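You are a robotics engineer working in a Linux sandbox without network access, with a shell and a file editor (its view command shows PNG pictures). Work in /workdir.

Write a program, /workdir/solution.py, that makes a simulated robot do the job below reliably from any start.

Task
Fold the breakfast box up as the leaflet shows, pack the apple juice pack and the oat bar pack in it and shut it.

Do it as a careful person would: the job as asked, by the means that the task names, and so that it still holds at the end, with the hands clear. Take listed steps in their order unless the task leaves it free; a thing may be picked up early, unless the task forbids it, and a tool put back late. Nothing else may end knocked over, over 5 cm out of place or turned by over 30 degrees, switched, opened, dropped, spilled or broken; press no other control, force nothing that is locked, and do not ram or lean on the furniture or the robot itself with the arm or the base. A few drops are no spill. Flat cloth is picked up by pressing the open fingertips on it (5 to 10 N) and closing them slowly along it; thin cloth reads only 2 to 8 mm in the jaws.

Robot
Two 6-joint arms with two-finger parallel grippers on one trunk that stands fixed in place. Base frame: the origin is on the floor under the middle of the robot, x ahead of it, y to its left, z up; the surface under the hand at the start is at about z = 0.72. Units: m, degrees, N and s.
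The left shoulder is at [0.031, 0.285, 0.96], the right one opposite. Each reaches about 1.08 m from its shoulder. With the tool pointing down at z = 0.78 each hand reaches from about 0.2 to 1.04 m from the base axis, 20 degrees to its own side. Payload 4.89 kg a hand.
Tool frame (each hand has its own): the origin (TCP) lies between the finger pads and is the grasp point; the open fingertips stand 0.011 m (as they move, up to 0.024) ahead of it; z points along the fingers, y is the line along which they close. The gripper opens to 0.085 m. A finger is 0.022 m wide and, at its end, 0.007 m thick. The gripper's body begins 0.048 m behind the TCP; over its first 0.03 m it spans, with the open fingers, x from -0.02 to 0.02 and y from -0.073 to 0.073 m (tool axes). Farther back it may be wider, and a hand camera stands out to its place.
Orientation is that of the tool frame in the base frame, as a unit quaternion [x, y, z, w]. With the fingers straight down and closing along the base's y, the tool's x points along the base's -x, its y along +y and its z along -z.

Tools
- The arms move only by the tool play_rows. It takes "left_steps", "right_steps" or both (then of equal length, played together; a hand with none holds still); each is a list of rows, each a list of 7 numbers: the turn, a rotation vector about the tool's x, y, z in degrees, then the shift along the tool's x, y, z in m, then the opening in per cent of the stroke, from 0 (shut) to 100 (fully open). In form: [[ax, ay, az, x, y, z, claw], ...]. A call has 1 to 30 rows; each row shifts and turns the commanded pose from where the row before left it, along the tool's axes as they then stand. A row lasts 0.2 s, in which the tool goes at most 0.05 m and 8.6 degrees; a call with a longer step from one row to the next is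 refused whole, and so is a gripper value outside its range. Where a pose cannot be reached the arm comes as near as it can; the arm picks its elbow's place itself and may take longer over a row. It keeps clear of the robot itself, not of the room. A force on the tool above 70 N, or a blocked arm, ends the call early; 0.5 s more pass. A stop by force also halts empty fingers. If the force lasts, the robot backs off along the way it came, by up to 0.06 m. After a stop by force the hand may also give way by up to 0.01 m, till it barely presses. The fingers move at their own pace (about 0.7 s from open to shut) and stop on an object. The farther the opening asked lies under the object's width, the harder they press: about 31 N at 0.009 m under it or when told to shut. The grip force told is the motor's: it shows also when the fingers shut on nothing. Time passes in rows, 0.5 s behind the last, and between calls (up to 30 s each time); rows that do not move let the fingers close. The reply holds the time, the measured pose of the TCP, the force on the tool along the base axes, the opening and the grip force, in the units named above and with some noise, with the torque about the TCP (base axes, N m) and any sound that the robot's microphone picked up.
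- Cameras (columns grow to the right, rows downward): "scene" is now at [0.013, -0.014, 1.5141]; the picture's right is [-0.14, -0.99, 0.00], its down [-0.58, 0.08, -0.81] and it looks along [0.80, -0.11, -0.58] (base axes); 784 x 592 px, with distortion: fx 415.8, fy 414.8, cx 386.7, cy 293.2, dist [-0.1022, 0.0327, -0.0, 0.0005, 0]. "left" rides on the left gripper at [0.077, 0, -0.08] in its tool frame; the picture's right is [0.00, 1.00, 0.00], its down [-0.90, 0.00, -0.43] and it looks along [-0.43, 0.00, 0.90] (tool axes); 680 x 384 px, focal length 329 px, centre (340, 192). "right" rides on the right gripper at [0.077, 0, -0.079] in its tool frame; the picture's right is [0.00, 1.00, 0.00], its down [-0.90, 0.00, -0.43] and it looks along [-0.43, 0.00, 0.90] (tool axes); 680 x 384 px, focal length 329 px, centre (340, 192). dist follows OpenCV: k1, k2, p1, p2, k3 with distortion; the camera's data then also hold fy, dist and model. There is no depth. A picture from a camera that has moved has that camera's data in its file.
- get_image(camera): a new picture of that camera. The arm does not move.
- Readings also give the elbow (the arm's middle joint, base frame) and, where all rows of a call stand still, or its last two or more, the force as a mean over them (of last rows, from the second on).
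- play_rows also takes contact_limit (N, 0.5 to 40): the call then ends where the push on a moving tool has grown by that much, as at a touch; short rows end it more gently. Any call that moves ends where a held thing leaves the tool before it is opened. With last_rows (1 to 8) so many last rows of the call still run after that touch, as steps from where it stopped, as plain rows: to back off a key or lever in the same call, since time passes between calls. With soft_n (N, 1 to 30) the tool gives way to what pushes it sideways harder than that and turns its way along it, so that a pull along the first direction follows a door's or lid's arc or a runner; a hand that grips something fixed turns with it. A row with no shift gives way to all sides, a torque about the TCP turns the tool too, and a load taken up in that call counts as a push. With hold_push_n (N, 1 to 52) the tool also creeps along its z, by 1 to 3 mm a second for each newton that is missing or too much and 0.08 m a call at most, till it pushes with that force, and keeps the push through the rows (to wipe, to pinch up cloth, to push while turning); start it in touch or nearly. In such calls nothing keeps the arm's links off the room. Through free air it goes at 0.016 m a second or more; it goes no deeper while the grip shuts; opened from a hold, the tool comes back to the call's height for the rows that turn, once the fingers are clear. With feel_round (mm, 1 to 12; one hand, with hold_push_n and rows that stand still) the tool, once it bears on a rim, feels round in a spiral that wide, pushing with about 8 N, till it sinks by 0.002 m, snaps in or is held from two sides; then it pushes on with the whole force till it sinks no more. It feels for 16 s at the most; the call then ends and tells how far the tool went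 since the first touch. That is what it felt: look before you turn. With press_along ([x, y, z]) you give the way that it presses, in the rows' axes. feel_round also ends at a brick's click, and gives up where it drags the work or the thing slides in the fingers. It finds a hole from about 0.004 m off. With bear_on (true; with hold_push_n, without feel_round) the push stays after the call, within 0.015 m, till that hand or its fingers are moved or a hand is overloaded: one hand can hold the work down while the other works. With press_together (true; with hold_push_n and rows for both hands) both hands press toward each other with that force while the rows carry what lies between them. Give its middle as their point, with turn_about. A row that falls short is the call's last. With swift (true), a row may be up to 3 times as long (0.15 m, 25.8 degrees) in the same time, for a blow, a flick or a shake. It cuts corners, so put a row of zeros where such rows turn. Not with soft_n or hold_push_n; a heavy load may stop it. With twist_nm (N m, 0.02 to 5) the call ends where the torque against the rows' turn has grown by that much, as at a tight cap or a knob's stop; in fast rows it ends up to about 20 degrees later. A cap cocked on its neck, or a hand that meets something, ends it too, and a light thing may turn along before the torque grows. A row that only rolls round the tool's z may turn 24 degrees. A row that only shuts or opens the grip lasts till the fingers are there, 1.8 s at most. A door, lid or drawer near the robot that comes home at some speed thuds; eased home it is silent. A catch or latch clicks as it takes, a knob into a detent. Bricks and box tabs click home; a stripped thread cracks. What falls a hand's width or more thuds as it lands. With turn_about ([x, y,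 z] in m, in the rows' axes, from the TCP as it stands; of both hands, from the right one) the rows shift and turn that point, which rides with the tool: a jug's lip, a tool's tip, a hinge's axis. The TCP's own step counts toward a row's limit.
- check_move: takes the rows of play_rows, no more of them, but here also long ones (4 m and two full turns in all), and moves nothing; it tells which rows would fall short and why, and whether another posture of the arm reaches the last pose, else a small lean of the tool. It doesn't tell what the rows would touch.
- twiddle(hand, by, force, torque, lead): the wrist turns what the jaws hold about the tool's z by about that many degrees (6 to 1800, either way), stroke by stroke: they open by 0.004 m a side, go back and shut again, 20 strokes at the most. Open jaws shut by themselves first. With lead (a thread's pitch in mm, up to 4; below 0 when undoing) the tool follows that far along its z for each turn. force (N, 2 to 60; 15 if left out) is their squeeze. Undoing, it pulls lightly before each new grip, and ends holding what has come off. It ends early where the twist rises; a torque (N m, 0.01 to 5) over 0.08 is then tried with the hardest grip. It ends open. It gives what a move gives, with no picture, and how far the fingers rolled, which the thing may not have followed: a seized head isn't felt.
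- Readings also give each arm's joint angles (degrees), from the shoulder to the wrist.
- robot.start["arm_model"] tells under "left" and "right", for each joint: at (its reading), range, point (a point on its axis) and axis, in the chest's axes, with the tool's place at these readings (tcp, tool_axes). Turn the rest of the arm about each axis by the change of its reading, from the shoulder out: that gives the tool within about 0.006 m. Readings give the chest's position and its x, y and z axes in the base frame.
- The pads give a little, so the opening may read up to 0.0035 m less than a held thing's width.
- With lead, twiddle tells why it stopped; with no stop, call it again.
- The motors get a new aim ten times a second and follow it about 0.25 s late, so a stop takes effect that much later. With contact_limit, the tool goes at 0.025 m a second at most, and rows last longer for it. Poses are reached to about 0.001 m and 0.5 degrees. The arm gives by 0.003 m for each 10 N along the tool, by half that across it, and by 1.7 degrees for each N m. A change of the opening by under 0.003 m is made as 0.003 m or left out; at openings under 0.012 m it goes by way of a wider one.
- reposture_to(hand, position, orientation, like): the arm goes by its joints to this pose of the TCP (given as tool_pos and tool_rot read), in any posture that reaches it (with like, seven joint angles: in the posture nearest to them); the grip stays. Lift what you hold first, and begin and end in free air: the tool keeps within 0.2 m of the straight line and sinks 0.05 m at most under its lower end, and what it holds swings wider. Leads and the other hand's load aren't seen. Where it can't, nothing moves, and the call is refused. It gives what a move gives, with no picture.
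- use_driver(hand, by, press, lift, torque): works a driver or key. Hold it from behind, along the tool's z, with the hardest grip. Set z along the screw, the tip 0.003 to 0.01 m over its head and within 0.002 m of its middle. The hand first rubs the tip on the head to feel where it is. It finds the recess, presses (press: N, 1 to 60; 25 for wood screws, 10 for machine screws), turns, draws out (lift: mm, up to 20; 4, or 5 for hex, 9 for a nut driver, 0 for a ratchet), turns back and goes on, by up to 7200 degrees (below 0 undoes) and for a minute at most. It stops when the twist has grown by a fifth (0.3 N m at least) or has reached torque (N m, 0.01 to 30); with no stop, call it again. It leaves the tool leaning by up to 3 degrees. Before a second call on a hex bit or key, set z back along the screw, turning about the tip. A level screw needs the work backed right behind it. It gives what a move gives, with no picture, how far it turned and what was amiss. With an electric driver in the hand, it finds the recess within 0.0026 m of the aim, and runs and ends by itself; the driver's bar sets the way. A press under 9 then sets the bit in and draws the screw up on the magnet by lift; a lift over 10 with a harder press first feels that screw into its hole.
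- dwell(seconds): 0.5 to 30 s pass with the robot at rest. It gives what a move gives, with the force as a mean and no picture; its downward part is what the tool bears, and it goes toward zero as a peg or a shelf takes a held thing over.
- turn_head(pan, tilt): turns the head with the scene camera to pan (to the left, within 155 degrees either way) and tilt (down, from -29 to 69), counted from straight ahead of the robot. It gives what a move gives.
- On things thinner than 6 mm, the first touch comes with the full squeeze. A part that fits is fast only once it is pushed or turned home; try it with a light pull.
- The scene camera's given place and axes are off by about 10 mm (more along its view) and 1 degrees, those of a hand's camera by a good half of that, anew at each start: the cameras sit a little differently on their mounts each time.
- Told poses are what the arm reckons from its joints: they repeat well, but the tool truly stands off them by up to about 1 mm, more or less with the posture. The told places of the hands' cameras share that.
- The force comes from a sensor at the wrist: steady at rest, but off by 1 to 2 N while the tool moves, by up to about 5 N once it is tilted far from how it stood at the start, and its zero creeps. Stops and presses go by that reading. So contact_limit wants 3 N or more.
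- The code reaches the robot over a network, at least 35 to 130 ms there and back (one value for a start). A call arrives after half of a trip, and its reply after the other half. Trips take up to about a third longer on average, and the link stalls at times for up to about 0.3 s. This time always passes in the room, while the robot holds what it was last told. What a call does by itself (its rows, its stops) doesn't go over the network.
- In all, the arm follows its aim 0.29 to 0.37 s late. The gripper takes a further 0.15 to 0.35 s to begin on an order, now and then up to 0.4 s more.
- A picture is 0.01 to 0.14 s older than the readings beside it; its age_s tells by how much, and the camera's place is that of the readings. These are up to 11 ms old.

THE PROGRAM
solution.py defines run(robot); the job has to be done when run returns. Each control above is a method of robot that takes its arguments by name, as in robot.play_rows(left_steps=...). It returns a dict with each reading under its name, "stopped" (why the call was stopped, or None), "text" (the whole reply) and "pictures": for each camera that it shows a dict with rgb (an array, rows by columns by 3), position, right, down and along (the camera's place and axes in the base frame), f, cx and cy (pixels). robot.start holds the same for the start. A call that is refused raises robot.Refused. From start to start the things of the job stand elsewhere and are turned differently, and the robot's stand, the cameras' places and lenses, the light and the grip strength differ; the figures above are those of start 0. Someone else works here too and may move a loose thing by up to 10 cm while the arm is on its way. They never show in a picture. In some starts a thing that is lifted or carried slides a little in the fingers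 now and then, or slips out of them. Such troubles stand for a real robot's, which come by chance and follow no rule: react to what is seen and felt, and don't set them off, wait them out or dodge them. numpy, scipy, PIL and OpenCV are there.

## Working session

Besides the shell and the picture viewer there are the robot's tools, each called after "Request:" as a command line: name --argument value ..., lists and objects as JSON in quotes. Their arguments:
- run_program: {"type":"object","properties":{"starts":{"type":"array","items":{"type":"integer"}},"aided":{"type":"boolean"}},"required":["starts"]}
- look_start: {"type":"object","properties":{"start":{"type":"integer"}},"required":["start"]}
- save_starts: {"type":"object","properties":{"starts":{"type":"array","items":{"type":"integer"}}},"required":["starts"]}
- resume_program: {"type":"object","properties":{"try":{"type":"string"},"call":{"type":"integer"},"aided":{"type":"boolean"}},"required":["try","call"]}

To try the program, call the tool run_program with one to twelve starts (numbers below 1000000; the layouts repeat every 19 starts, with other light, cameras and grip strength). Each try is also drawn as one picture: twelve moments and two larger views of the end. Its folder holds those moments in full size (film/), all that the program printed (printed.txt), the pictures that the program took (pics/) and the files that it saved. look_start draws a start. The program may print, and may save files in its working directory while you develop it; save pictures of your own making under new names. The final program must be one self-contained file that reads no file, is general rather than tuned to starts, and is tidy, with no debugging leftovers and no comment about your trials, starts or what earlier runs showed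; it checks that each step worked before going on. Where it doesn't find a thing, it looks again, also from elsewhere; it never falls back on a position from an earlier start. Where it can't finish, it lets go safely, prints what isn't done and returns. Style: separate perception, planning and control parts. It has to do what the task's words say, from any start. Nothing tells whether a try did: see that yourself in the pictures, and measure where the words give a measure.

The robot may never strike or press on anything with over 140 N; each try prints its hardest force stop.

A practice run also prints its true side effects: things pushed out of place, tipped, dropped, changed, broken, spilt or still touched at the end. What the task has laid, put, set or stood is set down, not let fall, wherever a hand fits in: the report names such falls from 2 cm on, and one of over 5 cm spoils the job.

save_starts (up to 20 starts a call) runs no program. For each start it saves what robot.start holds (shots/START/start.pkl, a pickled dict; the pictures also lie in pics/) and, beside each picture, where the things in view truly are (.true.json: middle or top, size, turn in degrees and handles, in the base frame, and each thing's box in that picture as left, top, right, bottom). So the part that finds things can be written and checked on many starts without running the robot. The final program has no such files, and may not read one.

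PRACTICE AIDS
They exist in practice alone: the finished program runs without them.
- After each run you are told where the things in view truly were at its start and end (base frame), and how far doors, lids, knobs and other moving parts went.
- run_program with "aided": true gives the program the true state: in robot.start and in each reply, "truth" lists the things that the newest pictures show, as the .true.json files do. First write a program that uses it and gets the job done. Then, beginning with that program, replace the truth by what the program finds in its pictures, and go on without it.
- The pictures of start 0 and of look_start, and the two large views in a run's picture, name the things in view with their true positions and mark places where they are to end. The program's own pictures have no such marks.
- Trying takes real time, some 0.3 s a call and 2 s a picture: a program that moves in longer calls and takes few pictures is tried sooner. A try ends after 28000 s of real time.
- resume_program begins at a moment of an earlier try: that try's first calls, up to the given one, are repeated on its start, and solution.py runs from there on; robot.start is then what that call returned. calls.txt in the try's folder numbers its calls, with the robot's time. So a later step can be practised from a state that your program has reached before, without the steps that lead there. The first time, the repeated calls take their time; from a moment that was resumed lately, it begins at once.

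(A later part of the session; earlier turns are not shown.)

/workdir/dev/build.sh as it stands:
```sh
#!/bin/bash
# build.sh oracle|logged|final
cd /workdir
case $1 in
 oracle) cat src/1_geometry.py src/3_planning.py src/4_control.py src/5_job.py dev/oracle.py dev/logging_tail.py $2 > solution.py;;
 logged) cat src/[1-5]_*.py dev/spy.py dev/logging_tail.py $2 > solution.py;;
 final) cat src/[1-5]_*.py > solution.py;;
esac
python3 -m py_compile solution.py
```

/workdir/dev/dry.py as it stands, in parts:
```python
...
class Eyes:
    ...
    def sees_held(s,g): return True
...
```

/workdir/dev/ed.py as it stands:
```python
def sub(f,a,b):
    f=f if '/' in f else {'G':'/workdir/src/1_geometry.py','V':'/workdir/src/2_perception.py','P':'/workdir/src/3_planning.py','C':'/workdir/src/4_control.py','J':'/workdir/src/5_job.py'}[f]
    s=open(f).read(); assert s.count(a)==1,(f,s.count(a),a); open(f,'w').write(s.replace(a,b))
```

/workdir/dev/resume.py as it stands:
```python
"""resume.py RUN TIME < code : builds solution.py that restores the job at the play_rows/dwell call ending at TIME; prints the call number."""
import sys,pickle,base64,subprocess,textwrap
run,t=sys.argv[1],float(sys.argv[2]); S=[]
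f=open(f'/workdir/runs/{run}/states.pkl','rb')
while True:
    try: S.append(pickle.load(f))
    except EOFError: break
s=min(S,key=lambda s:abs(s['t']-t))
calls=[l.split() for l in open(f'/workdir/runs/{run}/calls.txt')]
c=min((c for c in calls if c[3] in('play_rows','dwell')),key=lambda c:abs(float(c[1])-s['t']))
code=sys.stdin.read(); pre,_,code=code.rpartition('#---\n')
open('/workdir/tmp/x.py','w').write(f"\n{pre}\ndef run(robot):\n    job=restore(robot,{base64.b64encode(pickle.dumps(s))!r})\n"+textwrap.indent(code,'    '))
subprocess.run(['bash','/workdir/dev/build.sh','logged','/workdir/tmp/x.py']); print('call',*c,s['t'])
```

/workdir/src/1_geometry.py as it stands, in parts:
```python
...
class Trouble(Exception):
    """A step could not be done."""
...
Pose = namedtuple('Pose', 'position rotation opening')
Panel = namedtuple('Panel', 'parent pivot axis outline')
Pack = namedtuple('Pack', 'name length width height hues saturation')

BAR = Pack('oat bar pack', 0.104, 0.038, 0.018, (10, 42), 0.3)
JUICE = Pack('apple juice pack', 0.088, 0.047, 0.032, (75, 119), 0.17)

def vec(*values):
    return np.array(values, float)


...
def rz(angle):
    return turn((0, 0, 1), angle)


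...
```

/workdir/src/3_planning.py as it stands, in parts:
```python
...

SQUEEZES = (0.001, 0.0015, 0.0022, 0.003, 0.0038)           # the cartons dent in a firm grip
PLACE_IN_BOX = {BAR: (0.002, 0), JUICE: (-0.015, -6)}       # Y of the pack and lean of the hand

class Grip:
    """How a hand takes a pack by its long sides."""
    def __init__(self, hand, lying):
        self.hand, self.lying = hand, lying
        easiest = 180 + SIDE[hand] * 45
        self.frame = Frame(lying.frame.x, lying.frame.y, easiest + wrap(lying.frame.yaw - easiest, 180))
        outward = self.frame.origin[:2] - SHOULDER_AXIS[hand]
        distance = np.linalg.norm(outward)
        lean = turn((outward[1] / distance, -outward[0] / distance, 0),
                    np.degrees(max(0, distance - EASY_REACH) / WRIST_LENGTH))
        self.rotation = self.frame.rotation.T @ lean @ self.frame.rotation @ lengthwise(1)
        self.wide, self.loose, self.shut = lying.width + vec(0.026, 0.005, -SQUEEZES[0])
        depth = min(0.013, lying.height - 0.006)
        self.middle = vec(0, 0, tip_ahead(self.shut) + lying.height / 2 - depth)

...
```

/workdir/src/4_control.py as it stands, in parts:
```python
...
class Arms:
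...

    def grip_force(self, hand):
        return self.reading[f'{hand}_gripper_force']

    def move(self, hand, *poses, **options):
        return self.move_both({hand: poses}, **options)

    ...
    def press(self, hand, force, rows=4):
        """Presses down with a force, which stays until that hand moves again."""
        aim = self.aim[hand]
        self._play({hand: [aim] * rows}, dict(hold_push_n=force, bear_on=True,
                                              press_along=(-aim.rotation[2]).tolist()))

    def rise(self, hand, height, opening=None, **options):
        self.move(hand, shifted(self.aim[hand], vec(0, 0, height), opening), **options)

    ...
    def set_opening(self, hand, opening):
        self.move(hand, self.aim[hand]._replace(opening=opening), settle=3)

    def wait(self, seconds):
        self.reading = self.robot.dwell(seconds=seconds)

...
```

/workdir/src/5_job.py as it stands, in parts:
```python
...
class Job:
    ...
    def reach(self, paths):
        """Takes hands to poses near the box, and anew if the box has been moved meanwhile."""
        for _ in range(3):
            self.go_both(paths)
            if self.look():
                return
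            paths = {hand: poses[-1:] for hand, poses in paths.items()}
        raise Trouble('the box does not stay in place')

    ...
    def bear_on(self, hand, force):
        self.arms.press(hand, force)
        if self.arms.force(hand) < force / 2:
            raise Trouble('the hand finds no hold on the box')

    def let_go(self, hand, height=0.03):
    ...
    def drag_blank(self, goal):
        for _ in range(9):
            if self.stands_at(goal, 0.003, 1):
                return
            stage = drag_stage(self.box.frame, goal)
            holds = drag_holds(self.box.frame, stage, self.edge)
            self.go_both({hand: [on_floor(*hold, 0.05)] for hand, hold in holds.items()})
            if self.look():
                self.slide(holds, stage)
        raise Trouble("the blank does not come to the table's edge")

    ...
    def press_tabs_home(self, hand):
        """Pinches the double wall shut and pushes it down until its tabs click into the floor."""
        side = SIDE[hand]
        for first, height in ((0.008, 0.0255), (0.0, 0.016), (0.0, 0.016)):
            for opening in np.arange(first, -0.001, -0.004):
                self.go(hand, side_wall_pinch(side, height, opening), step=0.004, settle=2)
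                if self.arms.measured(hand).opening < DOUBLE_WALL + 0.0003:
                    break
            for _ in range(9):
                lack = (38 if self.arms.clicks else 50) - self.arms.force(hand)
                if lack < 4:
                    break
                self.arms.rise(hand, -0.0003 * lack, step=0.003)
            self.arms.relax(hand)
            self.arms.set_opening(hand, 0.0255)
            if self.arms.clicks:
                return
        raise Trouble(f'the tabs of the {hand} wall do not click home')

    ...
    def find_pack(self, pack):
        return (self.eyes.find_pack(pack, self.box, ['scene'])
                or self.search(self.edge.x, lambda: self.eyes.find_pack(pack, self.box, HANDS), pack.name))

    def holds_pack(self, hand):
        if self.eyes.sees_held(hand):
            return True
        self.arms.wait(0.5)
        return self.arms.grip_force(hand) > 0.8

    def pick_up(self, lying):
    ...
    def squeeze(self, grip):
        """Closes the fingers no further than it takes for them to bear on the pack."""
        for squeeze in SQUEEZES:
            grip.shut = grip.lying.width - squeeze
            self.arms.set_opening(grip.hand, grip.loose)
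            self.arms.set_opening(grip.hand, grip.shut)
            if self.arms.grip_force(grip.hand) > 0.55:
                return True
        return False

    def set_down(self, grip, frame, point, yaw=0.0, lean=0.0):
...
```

```bash
cd /workdir; for r in runs/061_*; do echo == $r; grep -n "squeeze\|pick_up:\|sees_held" $r/log.txt | cut -c1-190 | head -24; done | head -190
```

```text
== runs/061_start100
188:   387.8 _play3:1911<squeeze:1714 r n=4 e=[0.1 0.  0.3] F=[-0.3, 0.1, 0.0] w=42.9 g=0.0  
189:   389.6 _play3:1911<squeeze:1715 r n=4 e=[0.  0.  0.1] F=[-0.3, 0.1, 0.2] w=37.6 g=1.2  
191:   390.9 _play3:1911<pick_up:1687 r n=2 e=[ 0.3  0.2 -0.7] F=[0.4, -0.2, -0.9] w=37.6 g=1.3  
192:   392.1 _play3:1911<pick_up:1688 r n=2 e=[-0.4 -0.8  0.6] F=[-0.4, -0.6, -1.0] w=37.6 g=1.4  
193:392 #39 sees_held pick_up True
197:398 #42 sees_held put_in_box True
218:   433.7 _play3:1911<squeeze:1714 l n=4 e=[ 0.  -0.1  0.1] F=[0.2, -1.1, -0.1] w=51.9 g=0.1  
219:   435.5 _play3:1911<squeeze:1715 l n=4 e=[0.  0.  0.1] F=[0.4, -1.0, 0.3] w=47.3 g=3.1  
221:   436.8 _play3:1911<pick_up:1687 l n=2 e=[-0.1  0.4  0.1] F=[0.3, -1.0, -2.4] w=46.9 g=1.6  
222:   438.0 _play3:1911<pick_up:1688 l n=2 e=[ 0.2 -0.8  0.5] F=[0.2, -1.1, -2.2] w=46.9 g=1.9  
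223:438 #50 sees_held pick_up True
227:443 #53 sees_held put_in_box True
== runs/061_start101
183:   371.8 _play3:1911<squeeze:1714 r n=4 e=[ 0.1  0.  -0.1] F=[0.4, -0.3, 0.5] w=43.2 g=0.1  
184:   373.5 _play3:1911<squeeze:1715 r n=4 e=[ 0.  -0.1  0. ] F=[0.4, -0.4, 0.5] w=37.4 g=1.1  
186:   374.8 _play3:1911<pick_up:1687 r n=2 e=[-0.1  0.3 -0.3] F=[0.1, -0.2, -0.4] w=37.4 g=1.1  
187:   375.9 _play3:1911<pick_up:1688 r n=2 e=[ 0.   0.3 -0.1] F=[0.3, -0.1, -0.2] w=37.4 g=1.4  
188:376 #38 sees_held pick_up True
192:381 #41 sees_held put_in_box True
213:   413.4 _play3:1911<squeeze:1714 l n=4 e=[0.  0.  0.2] F=[0.0, -0.1, -0.1] w=51.8 g=0.0  
214:   415.3 _play3:1911<squeeze:1715 l n=4 e=[0.  0.  0.1] F=[0.6, -0.5, -0.1] w=47.2 g=3.3  
216:   416.5 _play3:1911<pick_up:1687 l n=2 e=[-0.6  0.1 -1.3] F=[0.0, -0.1, -1.7] w=46.8 g=2.2  stopped in row 2 (left hand): the held thing left the tool; the commanded pose is now the mea
217:   417.4 _play3:1911<pick_up:1687 l n=1 e=[ 0.2  0.1 -0.1] F=[0.3, -0.4, -1.7] w=46.8 g=1.8  
218:   418.6 _play3:1911<pick_up:1688 l n=2 e=[-0.6 -0.1 -0.3] F=[0.2, -0.7, -2.0] w=46.8 g=2.2  
219:419 #49 sees_held pick_up True
223:425 #52 sees_held put_in_box True
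== runs/061_start103
186:   382.3 _play3:1911<squeeze:1714 r n=4 e=[0. 0. 0.] F=[0.0, 0.7, 0.5] w=42.8 g=0.1  
187:   384.1 _play3:1911<squeeze:1715 r n=4 e=[0.  0.  0.1] F=[-0.1, 0.7, 0.4] w=38.0 g=3.0  
189:   385.4 _play3:1911<pick_up:1687 r n=2 e=[-0.   0.7 -0.6] F=[0.3, 0.2, -1.1] w=38.0 g=2.0  
190:   386.6 _play3:1911<pick_up:1688 r n=2 e=[ 0.1 -0.4  0.2] F=[0.0, 0.3, -0.8] w=38.0 g=2.0  
191:387 #37 sees_held pick_up True
195:392 #40 sees_held put_in_box True
216:   426.3 _play3:1911<squeeze:1714 l n=4 e=[0.  0.1 0.1] F=[-0.6, -0.5, -0.2] w=52.0 g=0.1  
217:   428.4 _play3:1911<squeeze:1715 l n=4 e=[ 0.  -0.1  0.1] F=[-0.5, -0.6, 0.1] w=46.7 g=2.3  
219:   430.8 _play3:1911<pick_up:1687 l n=2 e=[-0.  -0.7 -0.4] F=[-0.4, 0.0, -2.1] w=46.7 g=2.4  
220:   432.0 _play3:1911<pick_up:1688 l n=2 e=[ 0.3 -0.4  0. ] F=[-0.2, -0.2, -2.5] w=46.7 g=2.4  
221:432 #48 sees_held pick_up True
225:438 #51 sees_held put_in_box True
== runs/061_start104
22:   29.3 _play3:1911<squeeze:1714 l n=4 e=[0.  0.  0.2] F=[0.0, 0.8, 0.7] w=52.4 g=0.1  
23:   31.3 _play3:1911<squeeze:1715 l n=4 e=[0.  0.  0.2] F=[-0.1, 0.7, 1.2] w=47.1 g=2.0  
25:   33.2 _play3:1911<pick_up:1687 l n=2 e=[-0.4  0.3 -0.9] F=[0.4, 0.4, -1.5] w=46.0 g=6.9  
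26:   34.4 _play3:1911<pick_up:1688 l n=2 e=[-0.3 -0.1 -0.5] F=[0.2, -0.2, -1.2] w=46.0 g=7.0  
27:34 #13 sees_held pick_up True
== runs/061_start105
26:   34.2 _play3:1911<squeeze:1714 r n=4 e=[0.  0.1 0.1] F=[-0.3, 0.0, 0.2] w=43.3 g=0.1  
27:   36.0 _play3:1911<squeeze:1715 r n=4 e=[0. 0. 0.] F=[-0.3, -0.2, 0.3] w=37.4 g=1.0  
29:   37.2 _play3:1911<pick_up:1687 r n=2 e=[-0.4 -0.1 -0.5] F=[0.0, 0.1, -1.0] w=37.4 g=0.8  
30:   38.2 _play3:1911<pick_up:1688 r n=2 e=[-0.1 -0.2  0.5] F=[-0.2, -0.2, -0.8] w=37.4 g=1.1  
31:38 #14 sees_held pick_up True
212:   394.6 _play3:1911<squeeze:1714 r n=4 e=[ 0.  -0.1  0.1] F=[-0.4, 0.5, 0.2] w=43.3 g=0.2  
213:   396.4 _play3:1911<squeeze:1715 r n=4 e=[0.  0.  0.1] F=[-0.5, 0.5, 0.5] w=37.8 g=0.8  
215:   397.6 _play3:1911<pick_up:1687 r n=2 e=[-0.1  0.6 -0.7] F=[-0.6, 0.1, -1.6] w=37.4 g=0.5  
216:   398.6 _play3:1911<pick_up:1688 r n=2 e=[ 0.8 -1.   0.3] F=[-0.4, 0.4, -1.5] w=37.4 g=1.0  
217:399 #47 sees_held pick_up True
221:405 #50 sees_held put_in_box True
246:   442.1 _play3:1911<squeeze:1714 l n=4 e=[-0.1  0.   0.1] F=[0.1, 0.2, 0.4] w=52.3 g=0.1  
247:   444.0 _play3:1911<squeeze:1715 l n=4 e=[ 0.  -0.1  0. ] F=[-0.2, -0.4, 0.9] w=47.6 g=4.1  
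249:   445.1 _play3:1911<pick_up:1687 l n=2 e=[-0.1 -0.2 -0.2] F=[0.0, 0.0, -1.5] w=47.6 g=3.5  
250:   446.2 _play3:1911<pick_up:1688 l n=2 e=[-0.4  0.   0.2] F=[0.0, -0.3, -1.3] w=47.6 g=4.3  
251:446 #59 sees_held pick_up True
255:451 #62 sees_held put_in_box True
== runs/061_start106
20:   24.4 _play3:1911<pick_up:1691 r n=4 e=[ 0.2 -0.1  0. ] F=[0.1, 0.2, 0.8] w=64.3 g=0.2  
21:   25.9 _play3:1911<pick_up:1692 r n=4 e=[-0.1 -0.1  0.4] F=[-0.4, 0.3, 0.1] w=64.3 g=0.0  
31:   34.5 _play3:1911<squeeze:1714 r n=4 e=[0. 0. 0.] F=[-0.2, 0.1, 0.7] w=43.2 g=0.1  
32:   36.5 _play3:1911<squeeze:1715 r n=4 e=[-0.1  0.   0.2] F=[-0.4, 0.2, 0.6] w=47.2 g=0.0  stopped in row 4 (right hand): the held thing left the tool; the commanded pose is now the measu
33:   37.4 _play3:1911<squeeze:1715 r n=1 e=[-0.1  0.   0.3] F=[-0.4, 0.1, 0.6] w=37.6 g=1.8  
35:   38.5 _play3:1911<pick_up:1687 r n=2 e=[ 0.2 -0.1 -0.2] F=[-0.3, 0.2, -0.6] w=37.6 g=0.9  
36:   39.6 _play3:1911<pick_up:1688 r n=2 e=[ 0.5  0.  -0.1] F=[0.1, 0.1, -1.2] w=37.6 g=1.8  
37:40 #17 sees_held pick_up True
53:   61.6 _play3:1911<squeeze:1714 l n=4 e=[0.  0.  0.1] F=[0.1, -0.3, -0.1] w=52.4 g=0.1  
54:   63.5 _play3:1911<squeeze:1715 l n=4 e=[-0.1  0.   0.1] F=[-0.3, 0.0, 0.1] w=47.2 g=3.0  
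56:   64.7 _play3:1911<pick_up:1687 l n=2 e=[0.6 0.7 0. ] F=[0.3, -0.6, -1.7] w=47.2 g=2.9  
57:   65.8 _play3:1911<pick_up:1688 l n=2 e=[ 0.  -0.5 -0.5] F=[0.1, -0.3, -2.0] w=47.2 g=3.4  
58:66 #24 sees_held pick_up True
234:   418.3 _play3:1911<squeeze:1714 r n=4 e=[0. 0. 0.] F=[-0.4, 0.3, 0.7] w=43.2 g=0.0  
235:   420.2 _play3:1911<squeeze:1715 r n=4 e=[0.  0.  0.1] F=[-0.1, 0.2, 0.8] w=37.6 g=1.3  
237:   421.4 _play3:1911<pick_up:1687 r n=2 e=[-0.  -0.3 -1. ] F=[-0.1, 0.5, -0.3] w=37.6 g=1.2  
238:   422.4 _play3:1911<pick_up:1688 r n=2 e=[-0.1 -0.4 -0.4] F=[-0.2, 0.2, -1.0] w=37.6 g=0.7  
239:422 #56 sees_held pick_up True
243:426 #59 sees_held put_in_box True
264:   458.1 _play3:1911<squeeze:1714 l n=4 e=[0. 0. 0.] F=[-0.5, 0.5, 0.0] w=52.0 g=0.2  
265:   459.8 _play3:1911<squeeze:1715 l n=4 e=[-0.1  0.1  0.1] F=[-0.8, 0.7, 0.0] w=47.6 g=4.3  
267:   461.0 _play3:1911<pick_up:1687 l n=2 e=[ 0.1 -0.2 -0.4] F=[0.4, 0.4, -2.0] w=47.2 g=3.9  
268:   462.0 _play3:1911<pick_up:1688 l n=2 e=[ 0.2 -0.4  0.1] F=[0.4, 0.7, -1.8] w=47.2 g=4.2  
269:462 #67 sees_held pick_up True
== runs/061_start108
191:   370.3 _play3:1911<squeeze:1714 r n=4 e=[ 0.1  0.  -0.2] F=[0.0, -0.9, 0.4] w=43.2 g=0.0  
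192:   372.3 _play3:1911<squeeze:1715 r n=4 e=[-0.1  0.2 -0.5] F=[-0.5, 0.2, 0.3] w=37.6 g=0.0  stopped in row 4 (right hand): the held thing left the tool; the commanded pose is now the mea
193:   373.2 _play3:1911<squeeze:1715 r n=1 e=[-0.1  0.1 -0.2] F=[-0.3, 0.0, 0.3] w=37.6 g=0.0  
194:   375.1 _play3:1911<squeeze:1714 r n=4 e=[0.  0.1 0. ] F=[-0.4, 0.3, 0.1] w=43.6 g=0.0  
195:   377.0 _play3:1911<squeeze:1715 r n=4 e=[ 0.  -0.1  0. ] F=[-0.4, -0.3, 0.2] w=36.4 g=0.0  
196:   378.9 _play3:1911<squeeze:1714 r n=4 e=[0.  0.1 0. ] F=[-0.4, 0.1, 0.5] w=43.6 g=0.1  
197:   380.7 _play3:1911<squeeze:1715 r n=4 e=[0. 0. 0.] F=[-0.4, 0.3, 0.3] w=35.6 g=0.2  
198:   382.6 _play3:1911<squeeze:1714 r n=4 e=[0. 0. 0.] F=[-0.4, 0.1, 0.4] w=43.6 g=0.0  
199:   384.3 _play3:1911<squeeze:1715 r n=4 e=[0. 0. 0.] F=[0.0, 0.3, 0.6] w=35.6 g=0.5  
200:   386.2 _play3:1911<squeeze:1714 r n=4 e=[0. 0. 0.] F=[-0.5, 0.0, -0.1] w=42.8 g=0.0  
201:   388.6 _play3:1911<squeeze:1715 r n=4 e=[0.1 0.  0.2] F=[-0.6, 0.1, 0.2] w=37.2 g=0.2  stopped in row 4 (right hand): the held thing left the tool; the commanded pose is now the measur
202:   389.5 _play3:1911<squeeze:1715 r n=1 e=[0.2 0.  0.4] F=[-0.3, 0.3, 0.2] w=34.4 g=0.1  
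203:   391.6 _play3:1911<pick_up:1691 r n=4 e=[0. 0. 0.] F=[-0.4, -0.2, -0.2] w=64.4 g=0.0  
204:   393.3 _play3:1911<pick_up:1692 r n=5 e=[-0.4 -0.1 -0.7] F=[0.0, -0.5, -0.3] w=64.4 g=0.1  
214:   401.8 _play3:1911<squeeze:1714 r n=4 e=[ 0.  -0.1  0.1] F=[0.4, -0.8, -0.4] w=43.6 g=0.0  
215:   403.7 _play3:1911<squeeze:1715 r n=4 e=[0. 0. 0.] F=[0.2, -1.0, -0.4] w=37.6 g=0.0  
216:   405.5 _play3:1911<squeeze:1714 r n=4 e=[0. 0. 0.] F=[0.8, -1.2, 0.0] w=43.6 g=0.2  
217:   407.6 _play3:1911<squeeze:1715 r n=4 e=[0. 0. 0.] F=[0.6, -0.9, 0.2] w=36.4 g=0.0  
218:   409.3 _play3:1911<squeeze:1714 r n=4 e=[0. 0. 0.] F=[0.4, -1.2, -0.3] w=43.6 g=0.0  
219:   411.2 _play3:1911<squeeze:1715 r n=4 e=[0. 0. 0.] F=[0.3, -0.8, -0.4] w=35.6 g=0.0  
220:   413.1 _play3:1911<squeeze:1714 r n=4 e=[0. 0. 0.] F=[0.6, -0.8, -0.2] w=43.6 g=0.0  
221:   414.9 _play3:1911<squeeze:1715 r n=4 e=[0. 0. 0.] F=[0.4, -1.3, 0.0] w=35.6 g=0.0  
222:   416.8 _play3:1911<squeeze:1714 r n=4 e=[0. 0. 0.] F=[0.4, -1.0, -0.1] w=43.6 g=0.2  
223:   418.8 _play3:1911<squeeze:1715 r n=4 e=[0.  0.1 0.1] F=[0.3, -1.1, -0.1] w=34.8 g=0.5  
== runs/061_start113
200:   388.7 _play3:1911<squeeze:1714 r n=4 e=[-0.1  0.1 -0.2] F=[0.9, -0.9, -0.6] w=43.2 g=0.0  
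201:   390.4 _play3:1911<squeeze:1715 r n=4 e=[0.1 0.  0.1] F=[1.0, -0.7, -0.5] w=37.6 g=1.2  
203:   391.8 _play3:1911<pick_up:1687 r n=2 e=[-0.8 -0.5 -0.5] F=[0.8, -0.7, -1.5] w=37.6 g=0.4  
204:   393.0 _play3:1911<pick_up:1688 r n=2 e=[0.5 0.5 0.4] F=[0.0, -0.4, -0.9] w=37.6 g=0.9  
205:393 #41 sees_held pick_up True
209:398 #44 sees_held put_in_box True
230:   429.8 _play3:1911<squeeze:1714 l n=4 e=[ 0.   0.  -0.1] F=[0.5, -0.7, 0.1] w=52.0 g=0.0  
231:   431.8 _play3:1911<squeeze:1715 l n=4 e=[0. 0. 0.] F=[0.6, -0.4, 0.1] w=47.2 g=3.0  
233:   432.9 _play3:1911<pick_up:1687 l n=2 e=[ 0.1 -0.2 -0.8] F=[0.6, -0.5, -1.5] w=46.8 g=1.9  stopped in row 2 (left hand): the held thing left the tool; the commanded pose is now the mea
234:   433.9 _play3:1911<pick_up:1687 l n=1 e=[ 0.1 -0.2 -0.5] F=[0.7, -0.2, -1.4] w=46.8 g=2.2  
235:   435.1 _play3:1911<pick_up:1688 l n=2 e=[-0.3  1.   0.1] F=[0.8, 0.1, -2.3] w=46.8 g=2.6  
236:435 #52 sees_held pick_up True
240:440 #55 sees_held put_in_box True
```

```bash
cd /workdir/dev; cat ../runs/062_start108/printed.txt | head -20; python3 - <<'E'
from ed import sub
sub('G',"Pack = namedtuple('Pack', 'name length width height hues saturation')","Pack = namedtuple('Pack', 'name length width height hues saturation squeeze')")
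sub('G',"(10, 42), 0.3)","(10, 42), 0.3, 1.4)")
sub('G',"(75, 119), 0.17)","(75, 119), 0.17, 2.8)")
sub('P',"SQUEEZES = (0.001, 0.0015, 0.0022, 0.003, 0.0038)           # the cartons dent in a firm grip\n","TOUCHES = np.arange(0.0016, -0.0033, -0.0004)               # openings, counted from a pack's width\n")
sub('P',"vec(0.026, 0.005, -SQUEEZES[0])","vec(0.026, 0.005, -0.001)")
sub('C','''    def grip_force(self, hand):
        return self.reading[f'{hand}_gripper_force']
''','''    def grip_force(self, hand, readings=3):
        """The mean of several readings, since a light grip is hardly above their noise."""
        total = self.reading[f'{hand}_gripper_force']
        for _ in range(readings - 1):
            self.wait(0.5)
            total += self.reading[f'{hand}_gripper_force']
        return total / readings
''')
sub('J','''        if self.eyes.sees_held(hand):
            return True
        self.arms.wait(0.5)
        return self.arms.grip_force(hand) > 0.8
''','''        return self.eyes.sees_held(hand) or self.arms.grip_force(hand) > 0.7
''')
sub('J','''        """Closes the fingers no further than it takes for them to bear on the pack."""
        for squeeze in SQUEEZES:
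            grip.shut = grip.lying.width - squeeze
            self.arms.set_opening(grip.hand, grip.loose)
            self.arms.set_opening(grip.hand, grip.shut)
            if self.arms.grip_force(grip.hand) > 0.55:
                return True
        return False
''','''        """Closes the fingers in light touches, each a little closer, until they bear on the pack.

        The fingers can neither creep nor make a small step, and a deep first touch dents a carton.
        """
        for touch in TOUCHES:
            grip.shut = grip.lying.width + touch
            self.arms.set_opening(grip.hand, grip.shut + 0.0036)
            self.arms.set_opening(grip.hand, grip.shut)
            force = self.arms.grip_force(grip.hand)
            if force > grip.lying.pack.squeeze:
                break
        return force > 0.7
''')
E
python3 resume.py 061_start108 368.1 <<'E'
A=job.arms; h='right'; rng=np.random.default_rng(1)
ly=job.eyes.find_pack(BAR,job.box,[h]); grip=Grip(h,ly); base=A.aim[h]
for k in range(14):
    ok=job.squeeze(grip)
    print(k,ok,round(grip.shut*1000,1),A.reading['right_width'],round(A.grip_force(h),2),A.reading['t'],flush=True)
    A.rise(h,0.012,step=0.01); A.rise(h,-0.012,step=0.004)
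    A.set_opening(h,0.055)
    a=rng.uniform(-4,4); y=rng.uniform(-0.002,0.002)
    A.move(h,Pose(base.position+base.rotation@vec(0,y,0),rz(a)@base.rotation,0.055))
E
```

```text
39.2 from 42.4 reads 39.2 g=[0.3, 0.1, 0.0, 0.1] F=[-0.2, -1.0, 0.8]
39.0 from 42.4 reads 39.2 g=[0.1, 0.0, 0.1, 0.0] F=[-0.1, -0.6, 0.7]
38.8 from 42.4 reads 39.2 g=[0.1, 0.1, 0.0, 0.1] F=[-0.3, -0.6, 0.8]
38.6 from 42.4 reads 38.4 g=[0.1, 0.1, 0.6, 0.6] F=[0.0, -0.6, 1.3]
38.4 from 41.6 reads 38.8 g=[1.0, 0.0, 0.3, 0.2] F=[0.1, -0.7, 0.9]
38.2 from 41.6 reads 38.4 g=[0.5, 0.5, 0.2, 0.1] F=[0.1, -0.8, 0.8]
38.0 from 41.6 reads 38.4 g=[0.1, 0.0, 0.1, 0.0] F=[-0.2, -0.7, 0.7]
37.8 from 41.6 reads 38.0 g=[0.9, 1.9, 1.0, 1.2] F=[-0.4, -0.6, 0.8]
37.6 from 40.8 reads 38.4 g=[0.8, 0.8, 1.0, 0.9] F=[-0.2, -0.8, 0.7]
37.4 from 41.2 reads 38.0 g=[2.5, 2.6, 2.5, 1.9] F=[0.1, -0.3, 0.5]
37.2 from 40.8 reads 38.0 g=[1.4, 1.3, 1.6, 1.1] F=[0.2, -0.1, -0.3]
37.0 from 41.2 reads 38.0 g=[2.8, 2.5, 2.9, 2.6] F=[-0.2, -0.2, 0.4]
36.8 from 40.8 reads 37.6 g=[3.5, 3.3, 3.0, 2.9] F=[0.1, -0.6, 0.2]
36.6 from 40.4 reads 37.6 g=[3.6, 3.9, 3.7, 4.1] F=[0.4, -0.6, 0.2]
36.4 from 40.4 reads 37.6 g=[3.6, 4.2, 4.3, 4.0] F=[0.1, -0.1, 0.8]
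36.2 from 40.0 reads 37.6 g=[4.3, 4.5, 4.4, 3.9] F=[0.2, -0.6, 0.6]
36.0 from 40.0 reads 37.6 g=[4.4, 4.4, 4.4, 3.9] F=[-0.1, -0.5, 1.1]
35.8 from 40.0 reads 37.6 g=[4.4, 3.8, 4.6, 3.8] F=[0.2, -0.5, 0.6]
35.6 from 37.6 reads 37.2 g=[5.9, 6.4, 6.4, 6.9] F=[-0.4, -0.4, 0.4]
call 254 368.1 s play_rows 368.1
```

Request:
resume_program --try "061_start108" --call 254 --aided true

```text
start 108: the program ran to its end; ended at 906 s after 417 calls; force stops 0; side effects: none; picture: runs/067_start108/film.png
truly, at the start (base frame, m): breakfast box middle [0.674, 0.076, 0.721], turned -56.0 degrees; apple juice pack middle [0.911, 0.388, 0.736], turned 95.0 degrees; breakfast box inside top [0.677, 0.078, 0.723], turned -56.0 degrees; oat bar pack middle [0.933, -0.168, 0.729], turned 74.0 degrees; breakfast box right front ear middle [0.661, -0.072, 0.721], turned to -0.0 degrees (shut 90.0, open 0.0); breakfast box right inner wall middle [0.786, -0.093, 0.721], turned to 0.0 degrees (shut 90.0, open 0.0); breakfast box right wall top middle [0.765, -0.062, 0.721], turned to 0.0 degrees (shut 90.0, open 0.0); breakfast box right outer wall middle [0.744, -0.03, 0.721], turned to -0.0 degrees (shut 90.0, open 0.0); breakfast box front wall middle [0.596, 0.025, 0.721], turned to 0.0 degrees (shut 90.0, open 0.0); breakfast box right back ear middle [0.815, 0.03, 0.721], turned to 0.0 degrees (shut 90.0, open 0.0); paddle wheel middle [0.631, 0.653, 0.738], turned 8.0 degrees; breakfast box back wall middle [0.752, 0.128, 0.721], turned to -0.0 degrees (shut 90.0, open 0.0); hopper lid middle [0.635, 0.55, 0.733], turned -80.0 degrees; breakfast box right lid wing middle [0.888, 0.089, 0.721], turned to 0.0 degrees (shut 90.0, open 0.0); breakfast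 box left front ear middle [0.532, 0.122, 0.721], turned to -0.0 degrees (shut 90.0, open 0.0); chute middle [0.73, 0.67, 0.762], turned -85.0 degrees
truly, at the end (base frame, m): breakfast box middle [0.628, -0.002, 0.721], turned -91.0 degrees; apple juice pack middle [0.911, 0.388, 0.736], turned 95.0 degrees; breakfast box inside top [0.632, -0.002, 0.723], turned -91.0 degrees; oat bar pack middle [0.931, -0.167, 0.729], turned 79.0 degrees; breakfast box right lid wing middle [0.718, -0.111, 0.839], turned to 0.0 degrees (shut 90.0, open 0.0); breakfast box lid middle [0.719, -0.003, 0.839], turned to -32.8 degrees (shut 90.0, open 0.0); breakfast box tuck flap middle [0.767, -0.004, 0.913], turned to 0.4 degrees (shut 90.0, open 0.0); breakfast box back wall middle [0.687, -0.003, 0.756], turned to 89.6 degrees (shut 90.0, open 0.0); breakfast box right outer wall middle [0.627, -0.096, 0.756], turned to 89.6 degrees (shut 90.0, open 0.0); breakfast box right inner wall middle [0.627, -0.088, 0.757], turned to 93.7 degrees (shut 90.0, open 0.0); breakfast box right wall top middle [0.627, -0.092, 0.791], turned to 85.7 degrees (shut 90.0, open 0.0); hopper lid middle [0.635, 0.55, 0.733], turned -80.0 degrees; breakfast box left lid wing middle [0.72, 0.105, 0.839], turned to 0.0 degrees (shut 90.0, open 0.0); leaflet middle [1.149, 0.14, 0.853], turned -91.0 degrees; breakfast box left wall top middle [0.629, 0.088, 0.79], turned to 91.7 degrees (shut 90.0, open 0.0); breakfast box left inner wall middle [0.629, 0.084, 0.756], turned to 87.8 degrees (shut 90.0, open 0.0)
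truly, parts that move: breakfast box right front ear turns from 90 (shut) to 0 (open) degrees: -0 at the start, -0 to -0 on the way, -0 at the end; breakfast box right inner wall turns from 90 (shut) to 0 (open) degrees: 0 at the start, 0 to 93.7 on the way, 93.7 at the end; breakfast box right wall top turns from 90 (shut) to 0 (open) degrees: 0 at the start, 0 to 85.7 on the way, 85.7 at the end; breakfast box right outer wall turns from 90 (shut) to 0 (open) degrees: -0 at the start, -0 to 89.6 on the way, 89.6 at the end; breakfast box front wall turns from 90 (shut) to 0 (open) degrees: 0 at the start, 0 to 0 on the way, 0 at the end; breakfast box right back ear turns from 90 (shut) to 0 (open) degrees: 0 at the start, 0 to 0 on the way, 0 at the end; breakfast box back wall turns from 90 (shut) to 0 (open) degrees: -0 at the start, -0 to 89.6 on the way, 89.6 at the end; breakfast box right lid wing turns from 90 (shut) to 0 (open) degrees: 0 at the start, 0 to 0 on the way, 0 at the end
0 True 37.6 0.038 1.87 402.1
1 True 37.2 0.038 2.0 446.3
2 True 37.6 0.038 2.23 485.3
3 True 38.0 0.038 1.27 518.8
4 True 39.6 0.0408 3.53 533.1
5 True 37.6 0.038 1.93 572.0
6 True 37.6 0.038 1.97 610.7
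7 True 37.6 0.038 2.3 649.1
8 True 37.2 0.038 1.83 692.5
9 True 37.2 0.038 2.2 736.2
10 True 37.2 0.038 1.93 779.8
11 True 37.6 0.038 2.17 818.4
12 True 37.2 0.038 2.1 861.8
13 True 37.6 0.038 2.17 900.6
```

```bash
cd /workdir; awk '$1>518 && $1<545' runs/067_start108/log.txt | cut -c1-200; grep -c "held thing" runs/067_start108/log.txt;  grep "held thing" runs/067_start108/log.txt | cut -c1-150
```

```text
   519.9 run:1938<<module>:74 r n=2 e=[ 0.   0.1 -0.3] F=[0.2, -0.3, -0.7] w=37.6 g=0.2  
   521.3 run:1938<<module>:74 r n=4 e=[ 0.8 -0.1  8.5] F=[-5.2, -1.8, 13.6] w=39.2 g=6.1  
   524.2 run:1939<<module>:74 r n=4 e=[ 0.8 -0.1  9.3] F=[-0.7, -0.7, -0.2] w=54.8 g=0.1  
   525.1 run:1941<<module>:74 r n=1 e=[-0.4  0.9 -5.7] F=[0.5, 2.3, 5.8] w=55.2 g=0.7  
   527.0 squeeze:1719<run:1936 r n=4 e=[-1.6  0.7 -4. ] F=[-4.4, -0.5, 10.7] w=44.0 g=3.4  
   528.9 squeeze:1720<run:1936 r n=4 e=[-2.   0.8 -3.7] F=[-5.2, 0.3, 11.6] w=40.8 g=4.1  
   534.2 run:1938<<module>:74 r n=2 e=[-0.5  0.6 -8.8] F=[-0.1, 0.0, 0.7] w=40.0 g=0.0  
   535.7 run:1938<<module>:74 r n=4 e=[0.2 0.  5.4] F=[-1.5, -0.4, 9.7] w=40.4 g=1.0  
   538.0 run:1939<<module>:74 r n=4 e=[ 0.4 -0.1  5.2] F=[0.4, -0.2, 0.5] w=54.8 g=0.0  
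   538.9 run:1941<<module>:74 r n=1 e=[-0.5 -0.2 -5. ] F=[-0.3, 0.3, -0.7] w=55.2 g=0.1  
   540.5 squeeze:1719<run:1936 r n=4 e=[-0.2  0.4  1.5] F=[-0.6, 1.3, 4.4] w=43.2 g=1.3  
   542.0 squeeze:1720<run:1936 r n=4 e=[-0.4  0.1  0.2] F=[-1.4, 1.0, 4.4] w=40.4 g=0.9  
0
```

```bash
cd /workdir/dev; python3 - <<'E'
from ed import sub
sub('G',"(10, 42), 0.3, 1.4)","(10, 42), 0.3, 1.8)")
sub('P',"TOUCHES = np.arange(0.0016, -0.0033, -0.0004)               # openings, counted from a pack's width\n","")
sub('J','''        for touch in TOUCHES:
            grip.shut = grip.lying.width + touch
            self.arms.set_opening(grip.hand, grip.shut + 0.0036)
            self.arms.set_opening(grip.hand, grip.shut)
            force = self.arms.grip_force(grip.hand)
            if force > grip.lying.pack.squeeze:
                break
        return force > 0.7
''','''        grip.shut, firm_touches = grip.lying.width + 0.0016, 0
        while True:
            self.arms.set_opening(grip.hand, grip.shut + 0.0036)
            self.arms.set_opening(grip.hand, grip.shut)
            force = self.arms.grip_force(grip.hand)
            firm_touches = firm_touches + 1 if force > grip.lying.pack.squeeze else 0
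            if firm_touches == 2 or grip.shut < grip.lying.width - 0.003:
                return force > 0.7
            if not firm_touches:
                grip.shut -= 0.0004
''')
sub('J','''            for _ in range(9):
                lack = (38 if self.arms.clicks else 50) - self.arms.force(hand)
''','''            for _ in range(9):
                lack = force - self.arms.force(hand)
''')
sub('J',"for first, height in ((0.008, 0.0255), (0.0, 0.016), (0.0, 0.016)):","for first, height, force in ((0.008, 0.0255, 50), (0.0, 0.016, 56), (0.0, 0.016, 60)):")
sub('J','''        self.arms.press(hand, force)
        if self.arms.force(hand) < force / 2:
            raise Trouble('the hand finds no hold on the box')
''','''        for _ in range(3):
            self.arms.press(hand, force)
            if self.arms.force(hand) > force / 2:
                return
        raise Trouble('the hand finds no hold on the box')
''')
E
grep -n "bear_on" ../runs/061_start104/log.txt ../runs/061_start105/log.txt | cut -c1-220; tail -8 ../runs/061_start104/log.txt | cut -c1-220
python3 resume.py 061_start106 34.5 <<'E'
A=job.arms; h='right'; rng=np.random.default_rng(2)
ly=job.eyes.find_pack(BAR,job.box,[h]); grip=Grip(h,ly); base=A.aim[h]
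for k in range(14):
    ok=job.squeeze(grip)
    g0=A.grip_force(h); A.rise(h,0.012,step=0.01); g1=A.grip_force(h); A.rise(h,-0.012,step=0.004)
    print(k,ok,round(grip.shut*1000,1),A.reading['right_width'],round(g0,2),round(g1,2),A.reading['t'],flush=True)
    A.set_opening(h,0.055)
    a=rng.uniform(-5,5); y=rng.uniform(-0.002,0.002)
    A.move(h,Pose(base.position+base.rotation@vec(0,y,0),rz(a)@base.rotation,0.055))
E
```

```text
../runs/061_start104/log.txt:50:   72.0 _play3:1911<bear_on:1440 l n=4 e=[ 0.1 -0.3 -0.1] F=[0.3, -0.1, 4.0] w=45.2 g=4.3  
../runs/061_start105/log.txt:57:   75.9 _play3:1911<bear_on:1440 l n=4 e=[ 0.8 -0.2 -0.4] F=[-0.3, -1.7, 11.0] w=43.3 g=1.5  
../runs/061_start105/log.txt:68:   97.7 _play3:1911<bear_on:1440 l n=4 e=[ 0.2 -0.7 -0.7] F=[-3.9, 1.7, 24.6] w=52.6 g=6.7  
../runs/061_start105/log.txt:81:   127.9 _play3:1911<bear_on:1440 l n=4 e=[ 0.   0.4 -1. ] F=[-5.7, 1.1, 23.3] w=0.0 g=31.3  
../runs/061_start105/log.txt:93:   154.0 _play3:1911<bear_on:1440 l n=4 e=[ 0.2 -0.7 -1. ] F=[-6.5, 0.5, 24.1] w=52.6 g=7.0  
../runs/061_start105/log.txt:114:   199.0 _play3:1911<bear_on:1440 r n=4 e=[-0.2  0.9 -0.9] F=[-7.1, -2.1, 24.6] w=52.6 g=7.0  
../runs/061_start105/log.txt:132:   243.2 _play3:1911<bear_on:1440 r n=4 e=[ 0.3  0.  -0.4] F=[-5.6, -2.9, 25.7] w=21.1 g=3.8  
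../runs/061_start105/log.txt:169:   313.7 _play3:1911<bear_on:1440 l n=4 e=[ 0.2 -0.1 -0.5] F=[-3.8, 1.7, 25.1] w=21.5 g=2.3  
../runs/061_start105/log.txt:288:   524.7 _play3:1911<bear_on:1440 l n=4 e=[ 0.6  0.6 -2.8] F=[-1.0, 0.8, 10.8] w=37.8 g=0.0  
   66.6 _play3:1911<get_under_lid:1553 l n=11 e=[-0.4 -0.3 -0.7] F=[0.0, 0.9, -0.4] w=43.1 g=0.0 r n=11 e=[-0.3  0.1  1.3] F=[-0.9, -2.7, 2.2] w=0.0 g=24.4  
67 #18 locate get_under_lid 0.5380 -0.0009 -90.8 err 1.0 -0.9 0.2 
   68.1 _play3:1911<hold_down:1434 l n=1 e=[-0.3 -0.4  0.7] F=[0.3, 0.1, 0.4] w=43.1 g=0.1  
   69.5 _play3:1911<hold_down:1435 l n=3 e=[ 0.  -0.3  2.1] F=[-0.2, 1.4, 5.4] w=43.1 g=0.4  
   72.0 _play3:1911<bear_on:1440 l n=4 e=[ 0.1 -0.3 -0.1] F=[0.3, -0.1, 4.0] w=45.2 g=4.3  
   73.6 _play3:1911<let_go:1446 l n=1 e=[-0.2  0.4 -4.3] F=[0.5, -0.2, -0.2] w=47.7 g=0.1  
   74.5 _play3:1911<let_go:1446 r n=1 e=[-0.2  0.2  0.4] F=[-0.5, -2.9, 1.7] w=0.0 g=24.9  
   78.9 _play3:1911<park:1424 l n=18 e=[ 1.8  1.1 -0.8] F=[0.6, -0.4, -0.1] w=85.1 g=0.0 r n=18 e=[-0.5  1.4 -0.4] F=[0.7, -0.2, -0.1] w=85.1 g=0.1  
call 39 34.5 s play_rows 34.5
```

Request:
resume_program --try "061_start106" --call 39 --aided true

```text
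start 106: the program ran to its end; ended at 1114 s after 853 calls; force stops 0; side effects: none; picture: runs/068_start106/film.png
truly, at the start (base frame, m): breakfast box middle [0.64, -0.018, 0.721], turned -122.0 degrees; apple juice pack middle [0.656, 0.258, 0.736], turned 59.0 degrees; breakfast box inside top [0.643, -0.02, 0.723], turned -122.0 degrees; oat bar pack middle [0.642, -0.334, 0.729], turned -102.0 degrees; breakfast box right lid wing middle [0.739, -0.208, 0.721], turned to 0.0 degrees (shut 90.0, open 0.0); green hopper middle [0.64, 0.365, 0.767], turned -83.0 degrees; breakfast box right back ear middle [0.656, -0.165, 0.721], turned to 0.0 degrees (shut 90.0, open 0.0); breakfast box left front ear middle [0.624, 0.13, 0.721], turned to -0.0 degrees (shut 90.0, open 0.0); hopper lid middle [0.535, 0.35, 0.733], turned -80.0 degrees; breakfast box right inner wall middle [0.532, -0.19, 0.721], turned to 0.0 degrees (shut 90.0, open 0.0); breakfast box right wall top middle [0.551, -0.158, 0.721], turned to 0.0 degrees (shut 90.0, open 0.0); breakfast box right outer wall middle [0.572, -0.126, 0.721], turned to -0.0 degrees (shut 90.0, open 0.0); breakfast box lid middle [0.797, -0.117, 0.721], turned to -0.0 degrees (shut 90.0, open 0.0); breakfast box left inner wall middle [0.748, 0.154, 0.721], turned to 0.0 degrees (shut 90.0, open 0.0); breakfast box tuck flap middle [0.871, -0.164, 0.721], turned to -0.0 degrees (shut 90.0, open 0.0); breakfast box left wall top middle [0.728, 0.122, 0.721], turned to 0.0 degrees (shut 90.0, open 0.0)
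truly, at the end (base frame, m): breakfast box middle [0.64, -0.018, 0.721], turned -122.0 degrees; apple juice pack middle [0.656, 0.258, 0.736], turned 59.0 degrees; breakfast box inside top [0.643, -0.02, 0.723], turned -122.0 degrees; oat bar pack middle [0.686, -0.307, 0.729], turned -106.0 degrees; breakfast box right lid wing middle [0.739, -0.208, 0.721], turned to 0.0 degrees (shut 90.0, open 0.0); breakfast box right back ear middle [0.656, -0.165, 0.721], turned to 0.0 degrees (shut 90.0, open 0.0); breakfast box right inner wall middle [0.532, -0.19, 0.721], turned to 0.0 degrees (shut 90.0, open 0.0); breakfast box right wall top middle [0.551, -0.158, 0.721], turned to 0.0 degrees (shut 90.0, open 0.0); breakfast box right outer wall middle [0.572, -0.126, 0.721], turned to -0.0 degrees (shut 90.0, open 0.0); breakfast box lid middle [0.797, -0.117, 0.721], turned to -0.0 degrees (shut 90.0, open 0.0); breakfast box tuck flap middle [0.871, -0.164, 0.721], turned to -0.0 degrees (shut 90.0, open 0.0); breakfast box back wall middle [0.719, -0.068, 0.721], turned to -0.0 degrees (shut 90.0, open 0.0); paddle wheel middle [0.531, 0.453, 0.738], turned 8.0 degrees; hopper lid middle [0.535, 0.35, 0.733], turned -80.0 degrees; green hopper middle [0.64, 0.365, 0.767], turned -83.0 degrees; chute middle [0.63, 0.47, 0.762], turned -85.0 degrees
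truly, parts that move: breakfast box right lid wing turns from 90 (shut) to 0 (open) degrees: 0 at the start, 0 to 0 on the way, 0 at the end; breakfast box right back ear turns from 90 (shut) to 0 (open) degrees: 0 at the start, 0 to 0 on the way, 0 at the end; breakfast box left front ear turns from 90 (shut) to 0 (open) degrees: -0 at the start, -0 to -0 on the way, -0 at the end; breakfast box right inner wall turns from 90 (shut) to 0 (open) degrees: 0 at the start, 0 to 0 on the way, 0 at the end; breakfast box right wall top turns from 90 (shut) to 0 (open) degrees: 0 at the start, 0 to 0 on the way, 0 at the end; breakfast box right outer wall turns from 90 (shut) to 0 (open) degrees: -0 at the start, -0 to -0 on the way, -0 at the end; breakfast box lid turns from 90 (shut) to 0 (open) degrees: -0 at the start, -0 to -0 on the way, -0 at the end; breakfast box left inner wall turns from 90 (shut) to 0 (open) degrees: 0 at the start, 0 to 0 on the way, 0 at the end
0 True 36.8 0.0376 3.13 2.43 87.5
1 False 34.8 0.0348 0.9 0.8 176.7
2 True 34.8 0.0352 1.77 0.9 258.1
3 False 34.8 0.0352 0.33 0.1 334.2
4 True 34.8 0.0352 1.83 0.77 416.2
5 False 34.8 0.0352 0.47 0.33 492.5
6 True 34.8 0.0352 1.7 0.93 568.4
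7 True 34.8 0.0352 0.4 0.07 644.5
8 False 34.8 0.0352 0.17 0.0 720.9
9 True 34.8 0.0348 2.23 0.77 797.1
10 True 34.8 0.0348 1.67 0.67 878.5
11 False 34.8 0.0352 0.13 0.1 954.9
12 True 34.8 0.0348 2.03 0.7 1035.7
13 True 34.8 0.0352 0.67 0.07 1111.5
```

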